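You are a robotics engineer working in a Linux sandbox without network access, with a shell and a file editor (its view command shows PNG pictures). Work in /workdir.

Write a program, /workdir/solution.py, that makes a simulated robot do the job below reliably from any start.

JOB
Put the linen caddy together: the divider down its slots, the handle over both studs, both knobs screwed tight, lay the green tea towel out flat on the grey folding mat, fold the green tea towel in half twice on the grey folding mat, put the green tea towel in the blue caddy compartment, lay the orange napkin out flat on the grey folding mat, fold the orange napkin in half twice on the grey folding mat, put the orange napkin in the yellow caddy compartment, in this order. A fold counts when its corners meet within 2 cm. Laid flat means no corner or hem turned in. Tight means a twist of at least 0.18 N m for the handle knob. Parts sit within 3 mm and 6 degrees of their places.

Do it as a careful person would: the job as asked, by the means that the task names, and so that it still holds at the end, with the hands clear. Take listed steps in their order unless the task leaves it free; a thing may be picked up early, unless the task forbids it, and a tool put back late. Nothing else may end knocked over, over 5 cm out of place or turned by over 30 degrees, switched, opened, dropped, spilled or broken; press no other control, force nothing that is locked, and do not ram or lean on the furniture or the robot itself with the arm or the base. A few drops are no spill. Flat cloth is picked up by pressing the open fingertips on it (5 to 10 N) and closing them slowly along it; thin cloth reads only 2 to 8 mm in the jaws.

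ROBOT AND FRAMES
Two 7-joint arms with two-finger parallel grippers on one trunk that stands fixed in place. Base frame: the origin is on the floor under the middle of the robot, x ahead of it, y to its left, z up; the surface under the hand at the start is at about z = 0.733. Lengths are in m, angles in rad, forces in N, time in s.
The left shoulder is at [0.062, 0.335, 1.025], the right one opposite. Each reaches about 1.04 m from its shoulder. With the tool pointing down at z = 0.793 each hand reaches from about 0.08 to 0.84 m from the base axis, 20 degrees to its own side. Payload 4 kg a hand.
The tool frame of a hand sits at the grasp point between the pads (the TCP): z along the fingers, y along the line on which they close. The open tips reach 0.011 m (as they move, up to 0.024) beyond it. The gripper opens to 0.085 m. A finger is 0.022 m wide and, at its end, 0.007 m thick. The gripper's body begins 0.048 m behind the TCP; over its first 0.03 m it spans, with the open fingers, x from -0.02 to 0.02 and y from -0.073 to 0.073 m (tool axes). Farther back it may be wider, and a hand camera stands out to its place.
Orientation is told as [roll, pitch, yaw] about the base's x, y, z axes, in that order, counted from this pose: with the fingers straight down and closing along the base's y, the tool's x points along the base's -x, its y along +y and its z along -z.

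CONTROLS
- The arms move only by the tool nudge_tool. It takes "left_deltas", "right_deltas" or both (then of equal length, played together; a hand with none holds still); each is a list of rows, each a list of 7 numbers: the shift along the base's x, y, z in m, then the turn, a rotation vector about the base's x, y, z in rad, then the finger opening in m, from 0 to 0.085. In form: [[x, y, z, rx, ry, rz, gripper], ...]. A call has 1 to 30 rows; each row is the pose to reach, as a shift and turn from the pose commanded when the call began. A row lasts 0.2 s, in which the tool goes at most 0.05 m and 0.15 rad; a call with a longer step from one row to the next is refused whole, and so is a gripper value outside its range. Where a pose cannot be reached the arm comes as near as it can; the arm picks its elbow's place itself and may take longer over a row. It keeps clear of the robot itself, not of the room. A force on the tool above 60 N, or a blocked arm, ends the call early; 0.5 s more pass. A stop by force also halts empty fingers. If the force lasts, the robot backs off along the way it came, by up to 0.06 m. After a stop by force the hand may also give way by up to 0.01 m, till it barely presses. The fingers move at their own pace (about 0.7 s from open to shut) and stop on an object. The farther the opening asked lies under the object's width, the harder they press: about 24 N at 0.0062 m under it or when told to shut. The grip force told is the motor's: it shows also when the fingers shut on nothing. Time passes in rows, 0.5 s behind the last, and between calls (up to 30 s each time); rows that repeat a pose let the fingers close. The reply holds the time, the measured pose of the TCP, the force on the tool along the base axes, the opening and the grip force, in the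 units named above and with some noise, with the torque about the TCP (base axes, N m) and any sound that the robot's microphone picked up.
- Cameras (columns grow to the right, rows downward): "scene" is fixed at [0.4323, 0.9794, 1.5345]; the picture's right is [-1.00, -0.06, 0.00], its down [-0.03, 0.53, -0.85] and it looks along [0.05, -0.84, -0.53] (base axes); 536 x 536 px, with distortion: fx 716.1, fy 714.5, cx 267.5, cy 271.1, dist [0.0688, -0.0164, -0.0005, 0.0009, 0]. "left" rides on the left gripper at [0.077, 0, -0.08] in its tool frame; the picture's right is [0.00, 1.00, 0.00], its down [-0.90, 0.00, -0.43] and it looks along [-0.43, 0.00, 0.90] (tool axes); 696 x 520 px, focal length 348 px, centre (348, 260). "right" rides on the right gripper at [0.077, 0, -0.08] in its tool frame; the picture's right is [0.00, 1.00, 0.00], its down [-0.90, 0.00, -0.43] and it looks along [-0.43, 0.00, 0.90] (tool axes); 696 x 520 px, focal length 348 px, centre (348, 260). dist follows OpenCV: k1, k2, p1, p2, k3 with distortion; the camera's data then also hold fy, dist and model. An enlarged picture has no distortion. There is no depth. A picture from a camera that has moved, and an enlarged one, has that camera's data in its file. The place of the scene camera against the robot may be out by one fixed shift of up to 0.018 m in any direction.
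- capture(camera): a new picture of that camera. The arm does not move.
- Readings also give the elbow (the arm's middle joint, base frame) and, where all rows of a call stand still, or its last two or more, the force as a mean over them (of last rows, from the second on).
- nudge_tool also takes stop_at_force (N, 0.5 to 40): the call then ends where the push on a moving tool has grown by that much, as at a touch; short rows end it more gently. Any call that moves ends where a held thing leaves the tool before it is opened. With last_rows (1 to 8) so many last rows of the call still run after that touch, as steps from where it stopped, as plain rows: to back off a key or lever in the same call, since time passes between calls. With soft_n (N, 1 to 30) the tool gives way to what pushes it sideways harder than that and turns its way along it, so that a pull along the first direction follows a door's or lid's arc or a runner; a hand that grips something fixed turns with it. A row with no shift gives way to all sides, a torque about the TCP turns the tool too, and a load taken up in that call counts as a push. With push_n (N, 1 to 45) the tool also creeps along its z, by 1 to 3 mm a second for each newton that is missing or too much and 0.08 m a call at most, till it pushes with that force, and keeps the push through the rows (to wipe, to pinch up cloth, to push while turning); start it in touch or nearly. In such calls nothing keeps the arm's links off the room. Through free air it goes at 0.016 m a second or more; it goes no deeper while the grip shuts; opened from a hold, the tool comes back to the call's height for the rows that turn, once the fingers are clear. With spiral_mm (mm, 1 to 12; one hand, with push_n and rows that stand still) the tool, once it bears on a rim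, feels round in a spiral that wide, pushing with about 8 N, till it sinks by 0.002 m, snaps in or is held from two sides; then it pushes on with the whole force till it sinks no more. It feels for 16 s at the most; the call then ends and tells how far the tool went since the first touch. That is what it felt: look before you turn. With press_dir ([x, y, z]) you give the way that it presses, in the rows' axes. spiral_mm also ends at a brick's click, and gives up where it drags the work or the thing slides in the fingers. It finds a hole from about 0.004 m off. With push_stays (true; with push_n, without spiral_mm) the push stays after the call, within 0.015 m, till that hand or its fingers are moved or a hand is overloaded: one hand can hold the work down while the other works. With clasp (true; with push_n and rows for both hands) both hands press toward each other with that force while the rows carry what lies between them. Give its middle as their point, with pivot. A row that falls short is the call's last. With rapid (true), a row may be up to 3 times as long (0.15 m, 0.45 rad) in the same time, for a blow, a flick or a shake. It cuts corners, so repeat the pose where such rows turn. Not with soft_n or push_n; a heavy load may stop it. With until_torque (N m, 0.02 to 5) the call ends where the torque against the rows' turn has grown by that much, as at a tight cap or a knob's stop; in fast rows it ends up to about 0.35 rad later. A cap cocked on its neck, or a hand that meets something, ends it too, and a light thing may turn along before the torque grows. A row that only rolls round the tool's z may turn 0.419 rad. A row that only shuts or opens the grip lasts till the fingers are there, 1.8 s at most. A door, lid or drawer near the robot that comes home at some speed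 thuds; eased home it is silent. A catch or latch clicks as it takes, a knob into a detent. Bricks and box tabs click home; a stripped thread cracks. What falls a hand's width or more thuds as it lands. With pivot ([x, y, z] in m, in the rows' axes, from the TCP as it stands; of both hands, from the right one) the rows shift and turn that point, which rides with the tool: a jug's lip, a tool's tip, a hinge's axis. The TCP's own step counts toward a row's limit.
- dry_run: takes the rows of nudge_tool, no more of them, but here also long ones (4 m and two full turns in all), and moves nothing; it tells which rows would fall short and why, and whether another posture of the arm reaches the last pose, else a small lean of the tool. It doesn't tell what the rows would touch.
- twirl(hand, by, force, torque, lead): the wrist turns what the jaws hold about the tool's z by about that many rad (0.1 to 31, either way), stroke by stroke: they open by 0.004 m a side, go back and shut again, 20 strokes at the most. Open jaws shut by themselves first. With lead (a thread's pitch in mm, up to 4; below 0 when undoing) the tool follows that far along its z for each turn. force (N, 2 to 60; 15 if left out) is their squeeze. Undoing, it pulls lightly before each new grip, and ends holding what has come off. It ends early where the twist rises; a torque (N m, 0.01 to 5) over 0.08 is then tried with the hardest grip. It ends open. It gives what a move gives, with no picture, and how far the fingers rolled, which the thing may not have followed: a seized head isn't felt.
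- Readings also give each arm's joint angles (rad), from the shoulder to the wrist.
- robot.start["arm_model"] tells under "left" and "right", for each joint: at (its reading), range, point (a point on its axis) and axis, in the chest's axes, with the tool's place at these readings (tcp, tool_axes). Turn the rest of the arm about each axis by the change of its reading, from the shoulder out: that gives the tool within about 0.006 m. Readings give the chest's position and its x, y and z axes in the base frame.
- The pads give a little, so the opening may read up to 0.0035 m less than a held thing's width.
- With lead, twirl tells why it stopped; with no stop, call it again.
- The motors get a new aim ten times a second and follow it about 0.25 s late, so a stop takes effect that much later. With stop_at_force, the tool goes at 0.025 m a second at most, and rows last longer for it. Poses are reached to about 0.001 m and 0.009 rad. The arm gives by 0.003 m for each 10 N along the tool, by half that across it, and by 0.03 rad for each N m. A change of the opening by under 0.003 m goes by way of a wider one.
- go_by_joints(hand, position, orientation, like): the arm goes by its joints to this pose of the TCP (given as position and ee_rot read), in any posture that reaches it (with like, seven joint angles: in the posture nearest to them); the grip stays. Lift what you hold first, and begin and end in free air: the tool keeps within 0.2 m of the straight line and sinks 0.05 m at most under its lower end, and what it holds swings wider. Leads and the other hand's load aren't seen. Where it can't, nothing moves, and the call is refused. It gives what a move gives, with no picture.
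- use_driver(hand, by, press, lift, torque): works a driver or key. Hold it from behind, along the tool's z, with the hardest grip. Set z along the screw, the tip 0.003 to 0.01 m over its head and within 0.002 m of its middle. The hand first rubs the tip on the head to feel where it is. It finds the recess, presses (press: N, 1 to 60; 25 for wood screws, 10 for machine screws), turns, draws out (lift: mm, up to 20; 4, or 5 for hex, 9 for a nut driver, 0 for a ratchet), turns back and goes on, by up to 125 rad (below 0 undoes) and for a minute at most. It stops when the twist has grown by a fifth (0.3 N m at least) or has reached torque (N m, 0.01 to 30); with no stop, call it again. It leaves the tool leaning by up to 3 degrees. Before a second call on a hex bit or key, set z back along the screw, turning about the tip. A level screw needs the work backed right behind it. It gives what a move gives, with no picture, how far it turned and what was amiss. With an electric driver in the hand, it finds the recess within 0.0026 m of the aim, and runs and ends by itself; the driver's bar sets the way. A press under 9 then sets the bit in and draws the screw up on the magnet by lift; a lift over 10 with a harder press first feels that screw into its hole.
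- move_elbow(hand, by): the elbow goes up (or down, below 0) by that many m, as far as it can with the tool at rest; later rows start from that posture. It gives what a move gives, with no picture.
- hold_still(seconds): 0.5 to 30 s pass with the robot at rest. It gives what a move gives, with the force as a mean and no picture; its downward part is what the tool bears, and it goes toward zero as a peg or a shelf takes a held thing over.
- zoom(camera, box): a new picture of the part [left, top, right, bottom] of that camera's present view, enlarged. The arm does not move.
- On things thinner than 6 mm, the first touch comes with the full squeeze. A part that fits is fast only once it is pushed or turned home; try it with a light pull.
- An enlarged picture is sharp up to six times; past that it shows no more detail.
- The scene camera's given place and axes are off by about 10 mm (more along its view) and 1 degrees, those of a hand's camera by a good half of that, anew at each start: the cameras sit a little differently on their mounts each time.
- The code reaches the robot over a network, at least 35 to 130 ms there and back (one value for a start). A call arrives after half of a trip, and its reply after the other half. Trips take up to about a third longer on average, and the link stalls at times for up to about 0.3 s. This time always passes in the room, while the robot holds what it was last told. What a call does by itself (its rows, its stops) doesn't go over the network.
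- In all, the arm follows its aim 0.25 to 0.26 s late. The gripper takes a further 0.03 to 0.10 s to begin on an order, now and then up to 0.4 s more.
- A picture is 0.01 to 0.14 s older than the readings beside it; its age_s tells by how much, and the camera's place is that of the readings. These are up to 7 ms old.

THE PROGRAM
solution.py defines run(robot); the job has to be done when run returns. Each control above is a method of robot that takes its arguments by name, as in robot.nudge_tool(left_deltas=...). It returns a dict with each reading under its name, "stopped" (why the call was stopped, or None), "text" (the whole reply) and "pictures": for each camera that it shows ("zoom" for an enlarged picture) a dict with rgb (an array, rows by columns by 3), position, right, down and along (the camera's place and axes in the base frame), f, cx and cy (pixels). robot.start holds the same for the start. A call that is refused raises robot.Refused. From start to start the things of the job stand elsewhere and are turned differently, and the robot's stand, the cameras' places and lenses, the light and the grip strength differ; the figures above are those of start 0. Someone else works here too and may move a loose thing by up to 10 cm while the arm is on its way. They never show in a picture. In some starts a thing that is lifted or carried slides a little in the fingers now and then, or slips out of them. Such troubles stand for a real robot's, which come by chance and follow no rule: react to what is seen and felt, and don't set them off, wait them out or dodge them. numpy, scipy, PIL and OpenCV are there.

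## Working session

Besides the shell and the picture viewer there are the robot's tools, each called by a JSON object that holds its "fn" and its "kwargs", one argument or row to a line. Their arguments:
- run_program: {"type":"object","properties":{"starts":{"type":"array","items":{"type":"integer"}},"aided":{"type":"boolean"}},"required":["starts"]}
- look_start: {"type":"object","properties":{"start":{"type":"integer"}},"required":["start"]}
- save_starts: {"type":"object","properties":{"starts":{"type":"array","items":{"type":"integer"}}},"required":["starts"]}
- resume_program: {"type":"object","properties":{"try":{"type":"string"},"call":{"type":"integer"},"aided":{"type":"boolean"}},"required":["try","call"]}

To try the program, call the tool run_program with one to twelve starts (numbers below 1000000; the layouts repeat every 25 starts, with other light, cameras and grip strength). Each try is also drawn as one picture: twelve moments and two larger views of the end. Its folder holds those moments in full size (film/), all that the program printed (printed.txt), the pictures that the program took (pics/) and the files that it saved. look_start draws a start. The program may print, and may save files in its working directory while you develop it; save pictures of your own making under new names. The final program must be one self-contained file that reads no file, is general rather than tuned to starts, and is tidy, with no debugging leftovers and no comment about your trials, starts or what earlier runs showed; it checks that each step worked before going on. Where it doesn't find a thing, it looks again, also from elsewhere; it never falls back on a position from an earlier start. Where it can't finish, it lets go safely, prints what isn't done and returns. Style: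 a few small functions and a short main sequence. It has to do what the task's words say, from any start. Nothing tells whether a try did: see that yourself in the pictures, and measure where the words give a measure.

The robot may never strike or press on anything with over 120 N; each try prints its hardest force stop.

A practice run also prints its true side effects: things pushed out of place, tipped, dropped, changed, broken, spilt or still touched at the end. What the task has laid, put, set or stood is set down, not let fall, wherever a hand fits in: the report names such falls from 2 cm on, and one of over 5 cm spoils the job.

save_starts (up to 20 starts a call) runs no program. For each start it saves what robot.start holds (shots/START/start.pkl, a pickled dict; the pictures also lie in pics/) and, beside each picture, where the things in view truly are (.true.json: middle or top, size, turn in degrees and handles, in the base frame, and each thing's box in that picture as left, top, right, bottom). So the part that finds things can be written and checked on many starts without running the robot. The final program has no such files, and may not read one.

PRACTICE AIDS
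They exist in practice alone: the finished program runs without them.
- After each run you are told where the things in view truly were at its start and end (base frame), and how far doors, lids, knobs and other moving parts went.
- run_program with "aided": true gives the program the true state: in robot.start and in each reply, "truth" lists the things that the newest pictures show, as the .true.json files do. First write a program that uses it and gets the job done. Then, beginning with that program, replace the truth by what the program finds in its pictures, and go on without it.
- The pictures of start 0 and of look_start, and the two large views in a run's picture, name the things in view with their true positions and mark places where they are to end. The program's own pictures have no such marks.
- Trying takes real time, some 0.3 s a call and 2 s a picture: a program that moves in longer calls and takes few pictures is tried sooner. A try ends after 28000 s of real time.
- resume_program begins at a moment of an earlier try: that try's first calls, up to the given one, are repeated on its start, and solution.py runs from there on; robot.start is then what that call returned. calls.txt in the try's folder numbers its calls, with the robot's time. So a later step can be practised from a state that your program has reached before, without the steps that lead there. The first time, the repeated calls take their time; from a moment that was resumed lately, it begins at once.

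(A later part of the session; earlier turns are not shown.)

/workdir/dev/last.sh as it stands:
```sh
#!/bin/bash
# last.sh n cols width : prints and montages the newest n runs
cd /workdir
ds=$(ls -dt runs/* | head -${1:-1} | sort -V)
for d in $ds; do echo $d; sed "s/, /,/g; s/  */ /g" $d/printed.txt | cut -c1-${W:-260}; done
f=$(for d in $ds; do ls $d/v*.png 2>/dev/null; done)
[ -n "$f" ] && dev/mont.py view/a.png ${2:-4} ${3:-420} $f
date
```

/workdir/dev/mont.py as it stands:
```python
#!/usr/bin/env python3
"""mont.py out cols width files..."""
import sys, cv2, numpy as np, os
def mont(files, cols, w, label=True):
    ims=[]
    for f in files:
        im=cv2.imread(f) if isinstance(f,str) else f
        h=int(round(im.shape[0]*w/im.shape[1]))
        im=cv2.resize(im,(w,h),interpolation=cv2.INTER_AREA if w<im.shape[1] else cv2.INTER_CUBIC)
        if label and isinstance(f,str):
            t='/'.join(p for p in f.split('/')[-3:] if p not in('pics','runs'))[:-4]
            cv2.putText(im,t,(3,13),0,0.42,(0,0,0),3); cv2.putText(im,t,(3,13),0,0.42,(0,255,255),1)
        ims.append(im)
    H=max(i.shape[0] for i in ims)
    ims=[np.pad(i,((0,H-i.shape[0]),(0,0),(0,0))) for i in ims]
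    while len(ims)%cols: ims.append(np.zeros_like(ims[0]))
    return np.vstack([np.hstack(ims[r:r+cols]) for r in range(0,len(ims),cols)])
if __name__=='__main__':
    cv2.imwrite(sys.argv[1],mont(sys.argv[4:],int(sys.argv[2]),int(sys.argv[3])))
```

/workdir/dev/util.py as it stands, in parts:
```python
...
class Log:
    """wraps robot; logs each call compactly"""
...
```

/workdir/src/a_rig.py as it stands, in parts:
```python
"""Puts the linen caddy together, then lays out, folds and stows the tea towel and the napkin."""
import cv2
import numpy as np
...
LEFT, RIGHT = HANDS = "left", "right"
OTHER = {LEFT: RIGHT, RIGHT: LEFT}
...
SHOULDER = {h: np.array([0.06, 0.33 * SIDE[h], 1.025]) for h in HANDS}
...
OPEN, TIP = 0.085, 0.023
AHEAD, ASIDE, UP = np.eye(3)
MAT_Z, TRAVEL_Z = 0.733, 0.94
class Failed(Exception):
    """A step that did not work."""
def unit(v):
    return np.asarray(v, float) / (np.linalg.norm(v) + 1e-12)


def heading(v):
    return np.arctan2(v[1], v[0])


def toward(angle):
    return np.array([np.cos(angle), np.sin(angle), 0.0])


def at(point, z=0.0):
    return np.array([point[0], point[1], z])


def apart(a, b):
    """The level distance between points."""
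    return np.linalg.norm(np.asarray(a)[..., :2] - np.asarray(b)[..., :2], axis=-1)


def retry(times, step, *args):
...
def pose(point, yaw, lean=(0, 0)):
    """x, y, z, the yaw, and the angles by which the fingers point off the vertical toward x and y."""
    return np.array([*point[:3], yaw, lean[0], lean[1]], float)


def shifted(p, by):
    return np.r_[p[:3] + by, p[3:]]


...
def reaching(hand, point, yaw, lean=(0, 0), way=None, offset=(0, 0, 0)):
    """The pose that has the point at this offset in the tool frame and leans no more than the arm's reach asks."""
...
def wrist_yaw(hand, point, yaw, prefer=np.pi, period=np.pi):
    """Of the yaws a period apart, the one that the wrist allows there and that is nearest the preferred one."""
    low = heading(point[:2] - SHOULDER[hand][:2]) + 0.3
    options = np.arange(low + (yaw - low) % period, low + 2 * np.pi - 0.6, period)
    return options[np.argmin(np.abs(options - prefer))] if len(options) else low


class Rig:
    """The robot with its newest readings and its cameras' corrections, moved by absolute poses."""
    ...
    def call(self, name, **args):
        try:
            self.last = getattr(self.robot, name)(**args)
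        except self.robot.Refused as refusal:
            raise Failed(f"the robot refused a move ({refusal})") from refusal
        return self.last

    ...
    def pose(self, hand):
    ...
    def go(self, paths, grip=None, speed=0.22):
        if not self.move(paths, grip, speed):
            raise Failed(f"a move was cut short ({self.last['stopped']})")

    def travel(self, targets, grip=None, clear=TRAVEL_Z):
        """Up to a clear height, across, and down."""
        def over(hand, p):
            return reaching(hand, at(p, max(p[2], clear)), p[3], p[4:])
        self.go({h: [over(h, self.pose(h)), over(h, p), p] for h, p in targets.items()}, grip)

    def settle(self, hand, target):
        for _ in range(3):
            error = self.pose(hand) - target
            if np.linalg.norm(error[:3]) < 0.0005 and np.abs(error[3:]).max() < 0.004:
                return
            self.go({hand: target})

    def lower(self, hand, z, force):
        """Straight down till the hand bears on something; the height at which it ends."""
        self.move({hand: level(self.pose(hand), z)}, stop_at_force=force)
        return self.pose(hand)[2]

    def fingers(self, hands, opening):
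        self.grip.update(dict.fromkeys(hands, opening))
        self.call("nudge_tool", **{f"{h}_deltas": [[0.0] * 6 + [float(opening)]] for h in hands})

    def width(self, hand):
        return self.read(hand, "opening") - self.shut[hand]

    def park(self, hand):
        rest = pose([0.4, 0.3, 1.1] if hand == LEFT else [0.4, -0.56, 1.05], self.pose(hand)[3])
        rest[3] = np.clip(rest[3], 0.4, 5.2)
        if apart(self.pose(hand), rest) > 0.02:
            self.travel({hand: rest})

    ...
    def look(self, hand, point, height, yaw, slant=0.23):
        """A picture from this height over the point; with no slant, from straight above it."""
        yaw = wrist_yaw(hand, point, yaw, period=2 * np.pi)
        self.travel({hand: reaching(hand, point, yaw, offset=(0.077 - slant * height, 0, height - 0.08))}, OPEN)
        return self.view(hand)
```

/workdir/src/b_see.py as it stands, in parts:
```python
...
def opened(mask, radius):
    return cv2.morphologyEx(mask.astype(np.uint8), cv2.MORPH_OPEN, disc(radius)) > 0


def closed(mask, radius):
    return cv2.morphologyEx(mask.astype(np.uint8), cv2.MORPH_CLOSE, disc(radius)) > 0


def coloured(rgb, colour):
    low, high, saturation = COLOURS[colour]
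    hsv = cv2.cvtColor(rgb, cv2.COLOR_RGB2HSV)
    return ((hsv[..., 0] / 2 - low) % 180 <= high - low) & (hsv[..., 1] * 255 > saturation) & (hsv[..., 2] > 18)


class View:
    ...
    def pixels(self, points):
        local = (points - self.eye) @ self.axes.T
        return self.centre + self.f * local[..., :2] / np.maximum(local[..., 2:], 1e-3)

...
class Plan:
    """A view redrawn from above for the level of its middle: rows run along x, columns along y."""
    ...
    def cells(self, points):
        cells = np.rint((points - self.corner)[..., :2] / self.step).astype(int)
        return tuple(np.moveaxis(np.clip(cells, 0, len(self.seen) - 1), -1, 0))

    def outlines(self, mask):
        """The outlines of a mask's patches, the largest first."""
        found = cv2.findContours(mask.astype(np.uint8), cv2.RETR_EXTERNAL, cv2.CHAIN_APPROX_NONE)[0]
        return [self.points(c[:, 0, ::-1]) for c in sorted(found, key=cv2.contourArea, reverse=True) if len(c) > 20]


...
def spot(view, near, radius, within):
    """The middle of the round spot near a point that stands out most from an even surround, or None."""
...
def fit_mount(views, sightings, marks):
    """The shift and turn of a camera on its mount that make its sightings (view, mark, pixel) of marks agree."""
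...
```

View /workdir/view/a.png

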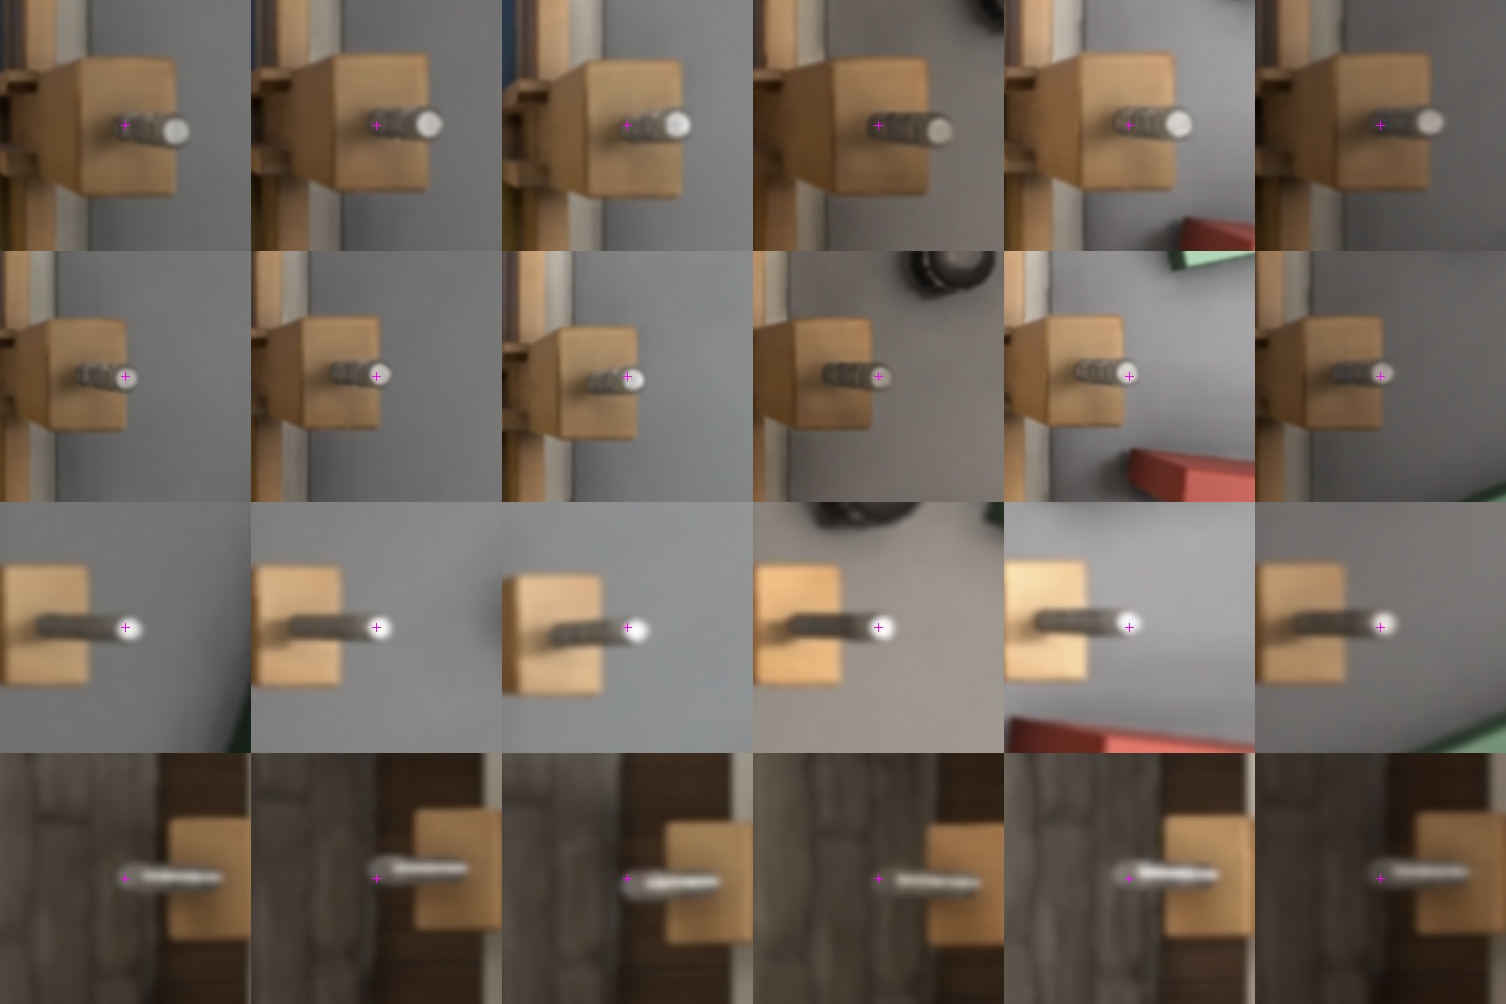

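```bash
cd /workdir
cat > src/c_caddy.py <<'E'


# ---------------------------------------------------------------- finding the things on the table

FLOOR_Z, STUD_Z, STUD_SPAN = 0.736, 0.875, 0.234
# Colour, length, width, top when lying on the mat, and the TCP's height to take it, to bring it and to seat it.
Part = namedtuple("Part", "name colour length width top take_z bring_z seat_z")
DIVIDER = Part("divider", "red", 0.212, 0.015, 0.789, 0.782, 0.935, 0.785)
HANDLE = Part("handle", "mint", 0.264, 0.026, 0.749, 0.758, 0.912, 0.875)
KNOB = Part("knob", None, 0.03, 0.03, 0.748, 0.760, 0.914, 0.8985)
OVERVIEWS = (([0.56, -0.3, MAT_Z], 0.45), ([0.5, -0.3, MAT_Z], np.pi), ([0.55, -0.25, MAT_Z], 1.5 * np.pi),
             ([0.55, -0.5, MAT_Z], 0.5 * np.pi))


def search(rig, name, find):
    """What find makes of the first overview in which it finds anything."""
    for point, yaw in OVERVIEWS:
        found = find(rig.look(RIGHT, np.array(point), 0.55, yaw))
        if found is not None:
            return found
    raise Failed(f"the {name} is nowhere to be seen")


def table_plan(view, z):
    return Plan(view, np.array([0.55, -0.3, z]), 0.55, 0.002)


def mat_in(view):
    """The mat: the largest even grey patch. Its colour comes with it."""
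    plan = table_plan(view, MAT_Z)
    shade = np.log(plan.rgb + 1)
    dull = plan.seen & (np.ptp(shade, axis=2) < 0.2)
    dull[:, :200] = dull[:, 400:] = dull[:200] = dull[350:] = False
    grey = np.median(plan.rgb[dull], axis=0)
    shade = cv2.blur(shade - np.log(grey + 1), (3, 3))
    for outline in plan.outlines(opened((np.ptp(shade, axis=2) < 0.07) & (np.abs(shade[..., 1] + 0.1) < 0.35), 6))[:1]:
        mat = Box(outline)
        mat.grey, mat.low, mat.high = grey, *np.percentile(outline, [2, 98], axis=0)
        if 0.5 < mat.length < 0.62 and 0.4 < mat.width < 0.5:
            return mat
    return None


def floor_in(view, colour):
    plan = table_plan(view, FLOOR_Z)
    boxes = [Box(o) for o in plan.outlines(opened(coloured(plan.rgb, colour), 2))[:1]]
    return boxes[0] if boxes and boxes[0].width > 0.1 else None


def slot_in(view):
    """The middle of the strip between the caddy's two floors and the way along it."""
    blue, yellow = floor_in(view, "blue"), floor_in(view, "yellow")
    if blue is None or yellow is None:
        return None
    across = unit(yellow.middle - blue.middle)
    sizes = [b.length if abs(b.along @ across) > 0.7 else b.width for b in (blue, yellow)]
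    return (blue.middle + yellow.middle + across * (sizes[0] - sizes[1]) / 2) / 2, np.cross(UP, across)


def find_stud(rig, near):
    for height in (0.16, 0.15, 0.19):
        found = spot(rig.look(RIGHT, at(near, STUD_Z), height, 0.5 * np.pi, 0), at(near, STUD_Z), 0.0028, 0.009)
        if found is not None and apart(found, near) < 0.003:
            return found
        near = near if found is None else found
    raise Failed("a stud is not to be seen")


def stud_places(rig):
    middle = search(rig, "caddy", slot_in)[0]
    slot = slot_in(rig.look(RIGHT, middle, 0.38, 0.5 * np.pi, 0.17))
    if slot is None:
        raise Failed("the caddy is not where it was seen")
    return [slot[0] + slot[1] * STUD_SPAN * end for end in (-0.5, 0.5)]


def part_in(plan, part, mat, near):
    """The box of the loose part nearest to a point, or None."""
    if part.colour:
        mask = closed(coloured(plan.rgb, part.colour), 2)
    else:
        value = plan.rgb.max(axis=2)
        mask = plan.seen & (value < 0.5 * cv2.medianBlur(np.uint8(value.clip(0, 255)), int(0.04 / plan.step) * 2 + 1))
        mask = closed(mask, round(0.004 / plan.step))
    boxes = [Box(o) for o in plan.outlines(opened(mask, round(0.003 / plan.step)))]
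    boxes = [b for b in boxes if -0.008 < b.length - part.length < 0.012 + 0.15 * part.length
             and b.width > 0.8 * part.width and np.all(b.middle[:2] > mat.low[:2] - [0.01, 0.0])
             and np.all(b.middle[:2] < mat.high[:2] + [0.01, 0.1])]
    return min(boxes, key=lambda b: apart(b.middle, near), default=None)


def holes_in(view, box):
    return [spot(view, box.middle + box.along * STUD_SPAN * end, 0.0045, 0.015) for end in (-0.5, 0.5)]


def find_part(rig, mat, part):
    return search(rig, part.name, lambda view: part_in(table_plan(view, part.top), part, mat, mat.middle))


def calibrate(rig, mat, hand):
    """Finds how the hand's camera sits on its mount from the handle's holes, seen from all round."""
    box = find_part(rig, mat, HANDLE)
    marks = np.array([box.middle + box.along * STUD_SPAN * end for end in (-0.5, 0.5)])
    rig.park(OTHER[hand])
    aim = min(marks, key=lambda m: apart(m, SHOULDER[hand] + 0.3 * AHEAD)) * 0.4 + box.middle * 0.6
    views, sightings = [], []
    for turn, height in ((0.5, 0.38), (1.7, 0.27), (2.9, 0.4), (4.1, 0.27), (5.3, 0.35)):
        views.append(rig.look(hand, aim, height, heading(aim - SHOULDER[hand]) + turn))
        sightings += [(len(views) - 1, m, views[-1].pixels(p)) for m, p in enumerate(holes_in(views[-1], box))
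                      if p is not None]
    rig.park(LEFT)
    mount, miss = fit_mount(views, sightings, marks) if len(sightings) > 5 else (None, np.inf)
    if miss > 0.6:
        raise Failed("the handle's holes were not seen well from all round")
    grey = np.median([np.median(Plan(v, box.middle, 0.05).rgb, axis=(0, 1)) for v in views], axis=0)
    rig.mount[hand], rig.gains[hand] = mount, rig.gains[hand] * 125 / grey


# ---------------------------------------------------------------- putting the caddy together

def knob_yaw(rig, box, post, plan):
    """The yaw that keeps the hand and its camera off the caddy's post and the fingers off dark things."""
    def room(yaw):
        x, y = -toward(yaw), toward(yaw + np.pi / 2)
        corners = box.middle + np.array([0.095 * x, -0.065 * x, 0.06 * y, -0.06 * y, 0.08 * x + 0.04 * y, 0.08 * x - 0.04 * y])
        under = plan.rgb[plan.cells(box.middle + np.outer([-0.035, 0.035], y))].min() / np.median(plan.rgb)
        return min(apart(corners, post).min(), 0.06) + 0.1 * min(under, 0.6) - 0.001 * abs(yaw - np.pi / 2)
    return max(heading(box.middle - SHOULDER[RIGHT]) + np.arange(0.4, 5.9, 0.1), key=room)


def take_part(rig, mat, part, post):
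    """Picks the part up after a last look from close by. Gives the pose of the grip."""
    box = find_part(rig, mat, part)
    for _ in range(4):
        yaw = 0.5 * np.pi if part is KNOB else wrist_yaw(RIGHT, box.middle, heading(box.along), 1.5 * np.pi)
        view = rig.look(RIGHT, box.middle, 0.27, yaw, 0 if part is KNOB else 0.38)
        plan = Plan(view, box.middle, 0.25)
        aim, box = box, part_in(plan, part, mat, box.middle) or find_part(rig, mat, part)
        if apart(aim.middle, box.middle) < 0.015 and apart(rig.pose(RIGHT), box.middle) < 0.15:
            break
    if part is KNOB:
        yaw = knob_yaw(rig, box, post, plan)
    else:
        holes = holes_in(view, box) if part is HANDLE else [None]
        if all(h is not None for h in holes):
            box.middle, box.along = np.mean(holes, axis=0), unit(holes[1] - holes[0])
        yaw = wrist_yaw(RIGHT, box.middle, heading(box.along), yaw)
    grip = reaching(RIGHT, at(box.middle, part.take_z), yaw)
    rig.travel({RIGHT: shifted(grip, 0.045 * UP)}, part.width + 0.024)
    rig.settle(RIGHT, shifted(grip, 0.045 * UP))
    if rig.lower(RIGHT, part.take_z, 8) > part.take_z + 0.004:
        raise Failed(f"the fingers met something on the way to the {part.name}")
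    rig.settle(RIGHT, grip)
    rig.fingers([RIGHT], 0)
    if abs(rig.width(RIGHT) - part.width + 0.001) > 0.003:
        rig.fingers([RIGHT], OPEN)
        raise Failed(f"the {part.name} is not in the fingers")
    return rig.pose(RIGHT)


def seat_part(rig, part, grip, place, yaw):
    """Lowers the held part into its place, feeling for it where it catches; else lays it back."""
    pitch = grip[4:] @ toward(grip[3])[:2]
    over = pose(at(place, part.bring_z), yaw, pitch * toward(yaw))
    rig.travel({RIGHT: over}, clear=part.bring_z + 0.03)
    rig.settle(RIGHT, over)
    for _ in range(3):
        if rig.lower(RIGHT, part.seat_z - 0.01, 6) < part.seat_z + 0.0015:
            break
        rig.call("nudge_tool", right_deltas=[[0.0] * 7] * 2, push_n=10, spiral_mm=3)
        rig.go({RIGHT: shifted(rig.pose(RIGHT), 0.004 * UP)})
    if abs(rig.pose(RIGHT)[2] - part.seat_z + 0.001) > 0.0025:
        rig.travel({RIGHT: shifted(grip, 0.03 * UP)}, clear=part.bring_z + 0.03)
        rig.lower(RIGHT, grip[2] - 0.005, 4)
        rig.fingers([RIGHT], part.width + 0.024)
        raise Failed(f"the {part.name} did not go into its place")
    rig.fingers([RIGHT], part.width + 0.02)


def fit_bar(rig, mat, part):
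    far, near = (find_stud(rig, place) for place in stud_places(rig))
    grip = take_part(rig, mat, part, near)
    middle = (far + near) / 2
    seat_part(rig, part, grip, middle, wrist_yaw(RIGHT, middle, heading(near - far), grip[3]))


def fit_knob(rig, mat, end):
    places = stud_places(rig)
    stud = find_stud(rig, places[end])
    grip = take_part(rig, mat, KNOB, places[1])
    seat_part(rig, KNOB, grip, stud, 2.6)
    rig.settle(RIGHT, pose(at(stud, KNOB.seat_z), 2.6))


def tighten(rig):
    rolled = 0
    for _ in range(6):
        reply = rig.call("twirl", hand=RIGHT, by=31, lead=1.0, torque=0.25)
        rolled += abs(reply["fingers rolled"])
        if reply["stopped"]:
            return
    raise Failed("the knob does not get tight")
E
sed -i 's/^import cv2$/from collections import namedtuple\n\nimport cv2/' src/a_rig.py
cat > dev/build.sh <<'E'
#!/bin/bash
# build.sh [devmain.py] : concatenates src into solution.py (with the dev main if given)
cd /workdir
cat src/[a-y]_*.py > solution.py
[ -f src/z_main.py ] && cat src/z_main.py >> solution.py
[ -n "$1" ] && cat dev/hooks.py $1 >> solution.py
python -m py_compile solution.py
E
chmod +x dev/build.sh
cat > dev/hooks.py <<'E'

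import sys, time, traceback, functools; sys.path.insert(0,'/workdir/dev')
from util import Log
RB=None
def note(*a): RB.note(*a)
def start(robot):
    global RB
    RB=Log(robot); return Rig(RB)
def finish(): print(round(time.time()-RB.t0),'s',' '*3000)
E
cat > dev/m_asm.py <<'E'
def run(robot):
    rig=start(robot)
    try:
        rig.park(LEFT)
        mat=search(rig,'mat',mat_in); rig.gains[RIGHT]=125/mat.grey; note('mat',mat.low,mat.high,mat.grey)
        retry(3,calibrate,rig,mat,RIGHT); note('cal',rig.mount[RIGHT]*1000,rig.gains[RIGHT])
        for part in (DIVIDER,HANDLE):
            retry(3,fit_bar,rig,mat,part); note(part.name,rig.pose(RIGHT))
        for end in (0,1):
            retry(3,fit_knob,rig,mat,end); note('knob',rig.pose(RIGHT))
        rig.park(RIGHT)
    except Exception: traceback.print_exc(file=sys.stdout,limit=-3)
    finish()
E
dev/build.sh dev/m_asm.py; grep -h twirl runs/00[345]*/log.txt | head -3 | cut -c1-100,200-520
```

```text
52 t=125.3 (32.8s) twirl {'hand': 'right','by': 31,'lead': 1.5,'torque': 0.25} | R p[0.5593,-0.6608,ean force': [-0.08,0.03,0.01],'right_mean force': [-0.09,0.01,-0.24],'fingers rolled': 14.835,'strokes': 6}
54 t=197.6 (40.3s) twirl {'hand': 'right','by': 31,'lead': 1.5,'torque': 0.25} | R p[0.5602,-0.661,0rce': [-0.06,0.12,-0.02],'right_mean force': [0.06,-0.2,0.05],'fingers rolled': 15.708,'strokes': 6}
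56 t=247.9 (29.5s) twirl {'hand': 'right','by': 31,'lead': 1.5,'torque': 0.25} | R p[0.5601,-0.6617,ist at the wrist rose to the torque asked for {'left_mean force': [0.05,0.06,0.06],'right_mean force': [-0.02,-0.03,0.13],'fingers rolled': 7.4,'strokes': 5}
```

{"fn": "run_program", "kwargs": {
  "starts": [1,9,13,18],
  "aided": true
}}

```text
start 1: the program ran to its end; ended at 112 s after 80 calls; force stops 0; side effects: none; picture: runs/028_start1/film.png
truly, at the start (base frame, m): caddy divider middle [0.493, -0.099, 0.761], turned -91.0 degrees; caddy handle middle [0.757, -0.306, 0.741], turned -20.0 degrees; handle knob middle [0.566, -0.368, 0.744], turned -116.0 degrees; handle knob middle [0.688, -0.186, 0.744], turned 131.0 degrees; green tea towel middle [0.49, 0.169, 0.748], its own corners [[0.483, 0.249, 0.731], [0.438, 0.199, 0.742], [0.561, 0.04, 0.734], [0.613, 0.137, 0.731]], 28% lying open; grey folding mat top [0.65, -0.185, 0.733], turned -90.0 degrees; blue caddy compartment top [0.528, -0.545, 0.736], turned -90.0 degrees; orange napkin middle [0.811, 0.151, 0.746], its own corners [[0.842, 0.183, 0.731], [0.9, 0.12, 0.731], [0.824, 0.076, 0.731], [0.718, 0.268, 0.731]], 35% lying open; yellow caddy compartment top [0.771, -0.545, 0.736], turned -90.0 degrees; fountain tower middle [0.59, 0.378, 0.797], turned -90.0 degrees; linen caddy middle [0.64, -0.545, 0.805], turned -90.0 degrees; small tier middle [0.475, 0.393, 0.743], turned -90.0 degrees
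truly, at the end (base frame, m): caddy divider middle [0.66, -0.545, 0.764], turned -90.0 degrees; caddy handle middle [0.757, -0.306, 0.741], turned -20.0 degrees; handle knob middle [0.566, -0.368, 0.744], turned -116.0 degrees; handle knob middle [0.688, -0.186, 0.744], turned 131.0 degrees; green tea towel middle [0.49, 0.169, 0.748], its own corners [[0.483, 0.249, 0.731], [0.438, 0.199, 0.742], [0.561, 0.04, 0.734], [0.613, 0.137, 0.731]], 28% lying open; grey folding mat top [0.65, -0.185, 0.733], turned -90.0 degrees; blue caddy compartment top [0.529, -0.545, 0.736], turned -90.0 degrees; orange napkin middle [0.811, 0.151, 0.746], its own corners [[0.842, 0.183, 0.731], [0.9, 0.12, 0.731], [0.824, 0.076, 0.731], [0.718, 0.268, 0.731]], 35% lying open; yellow caddy compartment top [0.772, -0.545, 0.736], turned -90.0 degrees; linen caddy middle [0.64, -0.545, 0.805], turned -90.0 degrees; fountain tower middle [0.59, 0.378, 0.797], turned -90.0 degrees; small tier middle [0.475, 0.393, 0.743], turned -90.0 degrees; fountain crown middle [0.45, 0.498, 0.742], turned -90.0 degrees; fountain auger middle [0.685, 0.397, 0.819], turned -90.0 degrees; medium tier middle [0.575, 0.483, 0.743], turned -90.0 degrees

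start 9: the program ran to its end; ended at 225 s after 109 calls; force stops 0; side effects: none; picture: runs/028_start9/film.png
truly, at the start (base frame, m): caddy divider middle [0.718, -0.275, 0.761], turned 72.0 degrees; caddy handle middle [0.589, -0.363, 0.741], turned -67.0 degrees; handle knob middle [0.374, -0.434, 0.744], turned -52.0 degrees; handle knob middle [0.489, -0.448, 0.744], turned -150.0 degrees; green tea towel middle [0.375, 0.083, 0.747], its own corners [[0.39, 0.169, 0.731], [0.328, 0.125, 0.741], [0.415, -0.046, 0.731], [0.496, 0.02, 0.731]], 27% lying open; grey folding mat top [0.55, -0.285, 0.733], turned -90.0 degrees; blue caddy compartment top [0.428, -0.645, 0.736], turned -90.0 degrees; orange napkin middle [0.705, 0.073, 0.749], its own corners [[0.728, 0.104, 0.731], [0.787, 0.076, 0.76], [0.766, 0.039, 0.745], [0.589, 0.104, 0.731]], 27% lying open; yellow caddy compartment top [0.671, -0.645, 0.736], turned -90.0 degrees; linen caddy middle [0.54, -0.645, 0.805], turned -90.0 degrees; fountain tower middle [0.49, 0.278, 0.797], turned -90.0 degrees; small tier middle [0.375, 0.293, 0.743], turned -90.0 degrees
truly, at the end (base frame, m): caddy divider middle [0.718, -0.269, 0.761], turned 73.0 degrees; caddy handle middle [0.589, -0.363, 0.741], turned -67.0 degrees; handle knob middle [0.374, -0.434, 0.744], turned -52.0 degrees; handle knob middle [0.489, -0.448, 0.744], turned -150.0 degrees; green tea towel middle [0.375, 0.083, 0.747], its own corners [[0.39, 0.169, 0.731], [0.328, 0.125, 0.741], [0.415, -0.046, 0.731], [0.496, 0.02, 0.731]], 27% lying open; grey folding mat top [0.55, -0.285, 0.733], turned -90.0 degrees; blue caddy compartment top [0.432, -0.637, 0.736], turned -92.0 degrees; orange napkin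 middle [0.705, 0.073, 0.749], its own corners [[0.728, 0.104, 0.731], [0.787, 0.076, 0.76], [0.766, 0.039, 0.745], [0.589, 0.104, 0.731]], 27% lying open; yellow caddy compartment top [0.674, -0.645, 0.736], turned -92.0 degrees; fountain tower middle [0.49, 0.278, 0.797], turned -90.0 degrees; fountain auger middle [0.585, 0.297, 0.819], turned -90.0 degrees; small tier middle [0.375, 0.293, 0.743], turned -90.0 degrees; fountain crown middle [0.35, 0.398, 0.742], turned -90.0 degrees; medium tier middle [0.475, 0.383, 0.743], turned -90.0 degrees; linen caddy middle [0.543, -0.641, 0.805], turned -92.0 degrees; peg stand middle [0.585, 0.297, 0.741], turned -90.0 degrees

start 13: the program ran to its end; ended at 312 s after 154 calls; force stops 0; side effects: none; picture: runs/028_start13/film.png
truly, at the start (base frame, m): caddy divider middle [0.807, -0.251, 0.761], turned 108.0 degrees; caddy handle middle [0.673, -0.198, 0.741], turned -82.0 degrees; handle knob middle [0.495, -0.312, 0.744], turned 7.0 degrees; handle knob middle [0.539, -0.108, 0.744], turned -45.0 degrees; green tea towel middle [0.46, 0.109, 0.749], its own corners [[0.414, 0.198, 0.731], [0.39, 0.12, 0.735], [0.566, 0.042, 0.734], [0.525, 0.144, 0.746]], 26% lying open; grey folding mat top [0.6, -0.185, 0.733], turned -90.0 degrees; blue caddy compartment top [0.479, -0.545, 0.736], turned -90.0 degrees; orange napkin middle [0.727, 0.17, 0.747], its own corners [[0.776, 0.181, 0.731], [0.76, 0.088, 0.766], [0.756, 0.096, 0.74], [0.664, 0.256, 0.731]], 25% lying open; yellow caddy compartment top [0.722, -0.545, 0.736], turned -90.0 degrees; fountain tower middle [0.54, 0.378, 0.797], turned -90.0 degrees; fountain auger middle [0.635, 0.398, 0.819], turned -90.0 degrees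; linen caddy middle [0.59, -0.545, 0.805], turned -90.0 degrees; small tier middle [0.425, 0.393, 0.743], turned -90.0 degrees; peg stand middle [0.635, 0.398, 0.741], turned -90.0 degrees
truly, at the end (base frame, m): caddy divider middle [0.609, -0.539, 0.764], turned 88.0 degrees; caddy handle middle [0.673, -0.198, 0.741], turned -82.0 degrees; handle knob middle [0.495, -0.312, 0.744], turned 7.0 degrees; handle knob middle [0.539, -0.108, 0.744], turned -45.0 degrees; green tea towel middle [0.46, 0.109, 0.749], its own corners [[0.414, 0.198, 0.731], [0.39, 0.12, 0.735], [0.566, 0.042, 0.734], [0.525, 0.144, 0.746]], 26% lying open; grey folding mat top [0.6, -0.185, 0.733], turned -90.0 degrees; blue caddy compartment top [0.477, -0.534, 0.736], turned -92.0 degrees; orange napkin middle [0.727, 0.17, 0.747], its own corners [[0.776, 0.181, 0.731], [0.76, 0.088, 0.766], [0.756, 0.096, 0.74], [0.664, 0.256, 0.731]], 25% lying open; yellow caddy compartment top [0.72, -0.541, 0.736], turned -92.0 degrees; linen caddy middle [0.588, -0.537, 0.805], turned -92.0 degrees; fountain tower middle [0.54, 0.378, 0.797], turned -90.0 degrees; small tier middle [0.425, 0.393, 0.743], turned -90.0 degrees; fountain auger middle [0.635, 0.398, 0.819], turned -90.0 degrees; fountain crown middle [0.4, 0.498, 0.742], turned -90.0 degrees; medium tier middle [0.525, 0.483, 0.743], turned -90.0 degrees; peg stand middle [0.635, 0.398, 0.741], turned -90.0 degrees

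start 18: the program ran to its end; ended at 52 s after 46 calls; force stops 0; side effects: none; picture: runs/028_start18/film.png
truly, at the start (base frame, m): caddy divider middle [0.667, -0.311, 0.761], turned 86.0 degrees; caddy handle middle [0.563, -0.224, 0.741], turned -112.0 degrees; handle knob middle [0.515, -0.396, 0.744], turned 141.0 degrees; handle knob middle [0.457, -0.306, 0.744], turned 106.0 degrees; green tea towel middle [0.394, 0.093, 0.746], its own corners [[0.374, 0.182, 0.731], [0.339, 0.116, 0.732], [0.481, 0.004, 0.731], [0.53, 0.047, 0.731]], 29% lying open; grey folding mat top [0.55, -0.235, 0.733], turned -90.0 degrees; blue caddy compartment top [0.428, -0.595, 0.736], turned -90.0 degrees; orange napkin middle [0.637, 0.137, 0.749], its own corners [[0.676, 0.165, 0.73], [0.726, 0.102, 0.731], [0.64, 0.072, 0.731], [0.557, 0.252, 0.731]], 31% lying open; yellow caddy compartment top [0.671, -0.595, 0.736], turned -90.0 degrees; linen caddy middle [0.54, -0.595, 0.805], turned -90.0 degrees; fountain tower middle [0.49, 0.328, 0.797], turned -90.0 degrees; small tier middle [0.375, 0.343, 0.743], turned -90.0 degrees; fountain auger middle [0.585, 0.347, 0.819], turned -90.0 degrees
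truly, at the end (base frame, m): caddy divider middle [0.667, -0.311, 0.761], turned 86.0 degrees; caddy handle middle [0.563, -0.224, 0.741], turned -112.0 degrees; handle knob middle [0.515, -0.396, 0.744], turned 141.0 degrees; handle knob middle [0.457, -0.306, 0.744], turned 106.0 degrees; green tea towel middle [0.394, 0.093, 0.746], its own corners [[0.374, 0.182, 0.731], [0.339, 0.116, 0.732], [0.481, 0.004, 0.731], [0.53, 0.047, 0.731]], 29% lying open; grey folding mat top [0.55, -0.235, 0.733], turned -90.0 degrees; blue caddy compartment top [0.428, -0.595, 0.736], turned -90.0 degrees; orange napkin middle [0.637, 0.137, 0.749], its own corners [[0.676, 0.165, 0.73], [0.726, 0.102, 0.731], [0.64, 0.072, 0.731], [0.557, 0.252, 0.731]], 31% lying open; yellow caddy compartment top [0.671, -0.595, 0.736], turned -90.0 degrees; linen caddy middle [0.54, -0.595, 0.805], turned -90.0 degrees; fountain tower middle [0.49, 0.328, 0.797], turned -90.0 degrees; fountain auger middle [0.585, 0.347, 0.819], turned -90.0 degrees; small tier middle [0.375, 0.343, 0.743], turned -90.0 degrees; peg stand middle [0.585, 0.347, 0.741], turned -90.0 degrees
```

```bash
cd /workdir; dev/last.sh 4; grep -h "spiral" runs/028*/log.txt | sed 's/r\[.*q7//' | cut -c1-330
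```

```text
runs/028_start1
[4 t=11.8] mat [ 0.372 -0.414 0.733] [0.938 0.038 0.733] [118.6221 118.3208 116.8338]
[16 t=25.1] cal [ 4.2218 -0.3515 3.104 -3.6494 -4.543 4.571 ] [1.4666 1.3464 1.4108]
[49 t=79.5] divider [ 0.6606 -0.5434 0.7845 4.7122 -0.002 0.007 ]
Trying again: a stud is not to be seen.
Trying again: a stud is not to be seen.
Traceback (most recent call last):
 File "solution.py",line 489,in fit_bar
 far,near = (find_stud(rig,place) for place in stud_places(rig))
 ^^^^^^^^^
 File "solution.py",line 489,in <genexpr>
 far,near = (find_stud(rig,place) for place in stud_places(rig))
 ~~~~~~~~~^^^^^^^^^^^^
 File "solution.py",line 374,in find_stud
 raise Failed("a stud is not to be seen")
<run_path>.Failed: a stud is not to be seen
61 s 
runs/028_start9
[3 t=4.2] mat [ 0.272 -0.504 0.733] [ 0.82 -0.064 0.733] [121.1178 117.755 115.7293]
[15 t=17.6] cal [ -1.3724 1.7472 -10.3572 6.4423 1.2687 -4.8338] [1.3554 1.2782 1.3685]
Trying again: a stud is not to be seen.
Trying again: the divider did not go into its place.
Traceback (most recent call last):
 File "solution.py",line 49,in retry
 return step(*args)
 File "solution.py",line 492,in fit_bar
 seat_part(rig,part,grip,middle,wrist_yaw(RIGHT,middle,heading(near - far),grip[3]))
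 ~~~~~~~~~^^^^^^^^^^^^^^^^^^^^^^^^^^^^^^^^^^^^^^^^^^^^^^^^^^^^^^^^^^^^^^^^^^^^^^^^^^^^^^^^^
 File "solution.py",line 484,in seat_part
 raise Failed(f"the {part.name} did not go into its place")
<run_path>.Failed: the divider did not go into its place
128 s 
runs/028_start13
[4 t=11.5] mat [ 0.314 -0.402 0.733] [0.868 0.044 0.733] [135.2193 137.0081 137.2505]
[16 t=26.4] cal [-6.9642 7.244 -0.6905 -1.1902 3.6412 -3.1567] [1.0257 0.9325 0.9789]
Trying again: the divider did not go into its place.
Trying again: the divider did not go into its place.
[123 t=279.2] divider [ 0.6089 -0.5368 0.7841 4.6842 -0.0025 -0.0189]
Trying again: a stud is not to be seen.
Trying again: a stud is not to be seen.
Traceback (most recent call last):
 File "solution.py",line 489,in fit_bar
 far,near = (find_stud(rig,place) for place in stud_places(rig))
 ^^^^^^^^^
 File "solution.py",line 489,in <genexpr>
 far,near = (find_stud(rig,place) for place in stud_places(rig))
 ~~~~~~~~~^^^^^^^^^^^^
 File "solution.py",line 374,in find_stud
 raise Failed("a stud is not to be seen")
<run_path>.Failed: a stud is not to be seen
170 s 
runs/028_start18
[3 t=4.1] mat [ 0.272 -0.458 0.733] [ 0.83 -0.008 0.733] [130.9474 125.6424 118.9319]
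[15 t=18.1] cal [ 4.1095 -5.5234 -1.6874 9.1139 5.1712 4.1055] [1.0251 1.039 1.1087]
Trying again: a stud is not to be seen.
Trying again: a stud is not to be seen.
Traceback (most recent call last):
 File "solution.py",line 489,in fit_bar
 far,near = (find_stud(rig,place) for place in stud_places(rig))
 ^^^^^^^^^
 File "solution.py",line 489,in <genexpr>
 far,near = (find_stud(rig,place) for place in stud_places(rig))
 ~~~~~~~~~^^^^^^^^^^^^
 File "solution.py",line 374,in find_stud
 raise Failed("a stud is not to be seen")
<run_path>.Failed: a stud is not to be seen
35 s 
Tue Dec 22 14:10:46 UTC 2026
45 t=92.9 (12.6s) nudge_tool {'right_deltas': 2,'push_n': 10,'spiral_mm': 3} | R p[0.6136,-0.5402,0.8247] =1.489 {'left_mean force': [-0.01,-0.03,-0.02],'right_mean force': [-0.36,0.2,5.47],'the right tool went since the first touch': [0.0012,0.0028,-0.0015]}
48 t=112.0 (10.1s) nudge_tool {'right_deltas': 2,'push_n': 10,'spiral_mm': 3} | R p[0.617,-0.5371,0.8237] =1.499 {'left_mean force': [-0.01,-0.01,-0.01],'right_mean force': [-0.07,0.17,6.94],'the right tool went since the first touch': [0.0033,0.003,-0.001]}
51 t=131.0 (9.9s) nudge_tool {'right_deltas': 2,'push_n': 10,'spiral_mm': 3} | R p[0.6162,-0.5348,0.8223] =1.496 {'left_mean force': [-0.04,0.01,0.0],'right_mean force': [-1.01,-0.25,6.83],'the right tool went since the first touch': [-0.0008,0.0023,-0.0013]}
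84 t=189.9 (4.2s) nudge_tool {'right_deltas': 2,'push_n': 10,'spiral_mm': 3} | R p[0.6138,-0.534,0.8705] =1.613 STOP:stopped in row 2 (right hand): it sank and bears again,or is held from two sides; the commanded pose is now the measured one {'left_mean force': [-0.07,-0.08,0.07],'right_mean force': [-0.12,-0.37,6.0],'the right 
87 t=201.5 (4.8s) nudge_tool {'right_deltas': 2,'push_n': 10,'spiral_mm': 3} | R p[0.613,-0.5352,0.8259] =1.566 STOP:stopped in row 2 (right hand): it sank and bears again,or is held from two sides; the commanded pose is now the measured one {'left_mean force': [-0.1,0.15,-0.01],'right_mean force': [-1.01,-0.45,6.48],'the right 
90 t=220.6 (10.4s) nudge_tool {'right_deltas': 2,'push_n': 10,'spiral_mm': 3} | R p[0.6094,-0.5379,0.8242] =1.525 {'left_mean force': [0.01,-0.07,0.04],'right_mean force': [-0.74,-0.49,6.69],'the right tool went since the first touch': [-0.0039,-0.0026,-0.0014]}
57 t=81.9 (4.3s) nudge_tool {'right_deltas': 2,'push_n': 10,'spiral_mm': 3} | R p[0.559,-0.6354,0.8383] =1.936 STOP:stopped in row 2 (right hand): it sank and bears again,or is held from two sides; the commanded pose is now the measured one {'left_mean force': [0.05,0.04,-0.04],'right_mean force': [-0.73,1.25,5.85],'the right to
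60 t=96.9 (7.3s) nudge_tool {'right_deltas': 2,'push_n': 10,'spiral_mm': 3} | R p[0.5593,-0.6396,0.8258] =1.939 STOP:stopped in row 2 (right hand): it sank and bears again,or is held from two sides; the commanded pose is now the measured one {'left_mean force': [0.04,-0.04,-0.03],'right_mean force': [-0.53,-0.66,6.48],'the right
63 t=116.1 (9.9s) nudge_tool {'right_deltas': 2,'push_n': 10,'spiral_mm': 3} | R p[0.5623,-0.6378,0.8244] =1.918 {'left_mean force': [-0.02,0.03,0.01],'right_mean force': [-0.62,0.31,6.78],'the right tool went since the first touch': [0.0026,0.0019,-0.0012]}
99 t=178.0 (5.2s) nudge_tool {'right_deltas': 2,'push_n': 10,'spiral_mm': 3} | R p[0.5539,-0.6383,0.8365] =1.967 STOP:stopped in row 2 (right hand): it sank and bears again,or is held from two sides; the commanded pose is now the measured one {'left_mean force': [0.03,0.02,0.13],'right_mean force': [-0.65,1.62,6.04],'the right t
102 t=197.3 (10.4s) nudge_tool {'right_deltas': 2,'push_n': 10,'spiral_mm': 3} | R p[0.5578,-0.6361,0.8353] =1.96 {'left_mean force': [0.04,0.02,0.06],'right_mean force': [-0.26,-0.17,6.83],'the right tool went since the first touch': [0.0033,0.0024,-0.0011]}
105 t=216.5 (10.5s) nudge_tool {'right_deltas': 2,'push_n': 10,'spiral_mm': 3} | R p[0.5559,-0.6365,0.8341] =1.946 {'left_mean force': [0.06,-0.03,0.06],'right_mean force': [-0.15,-0.51,6.74],'the right tool went since the first touch': [-0.0021,-0.0005,-0.0014]}
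```

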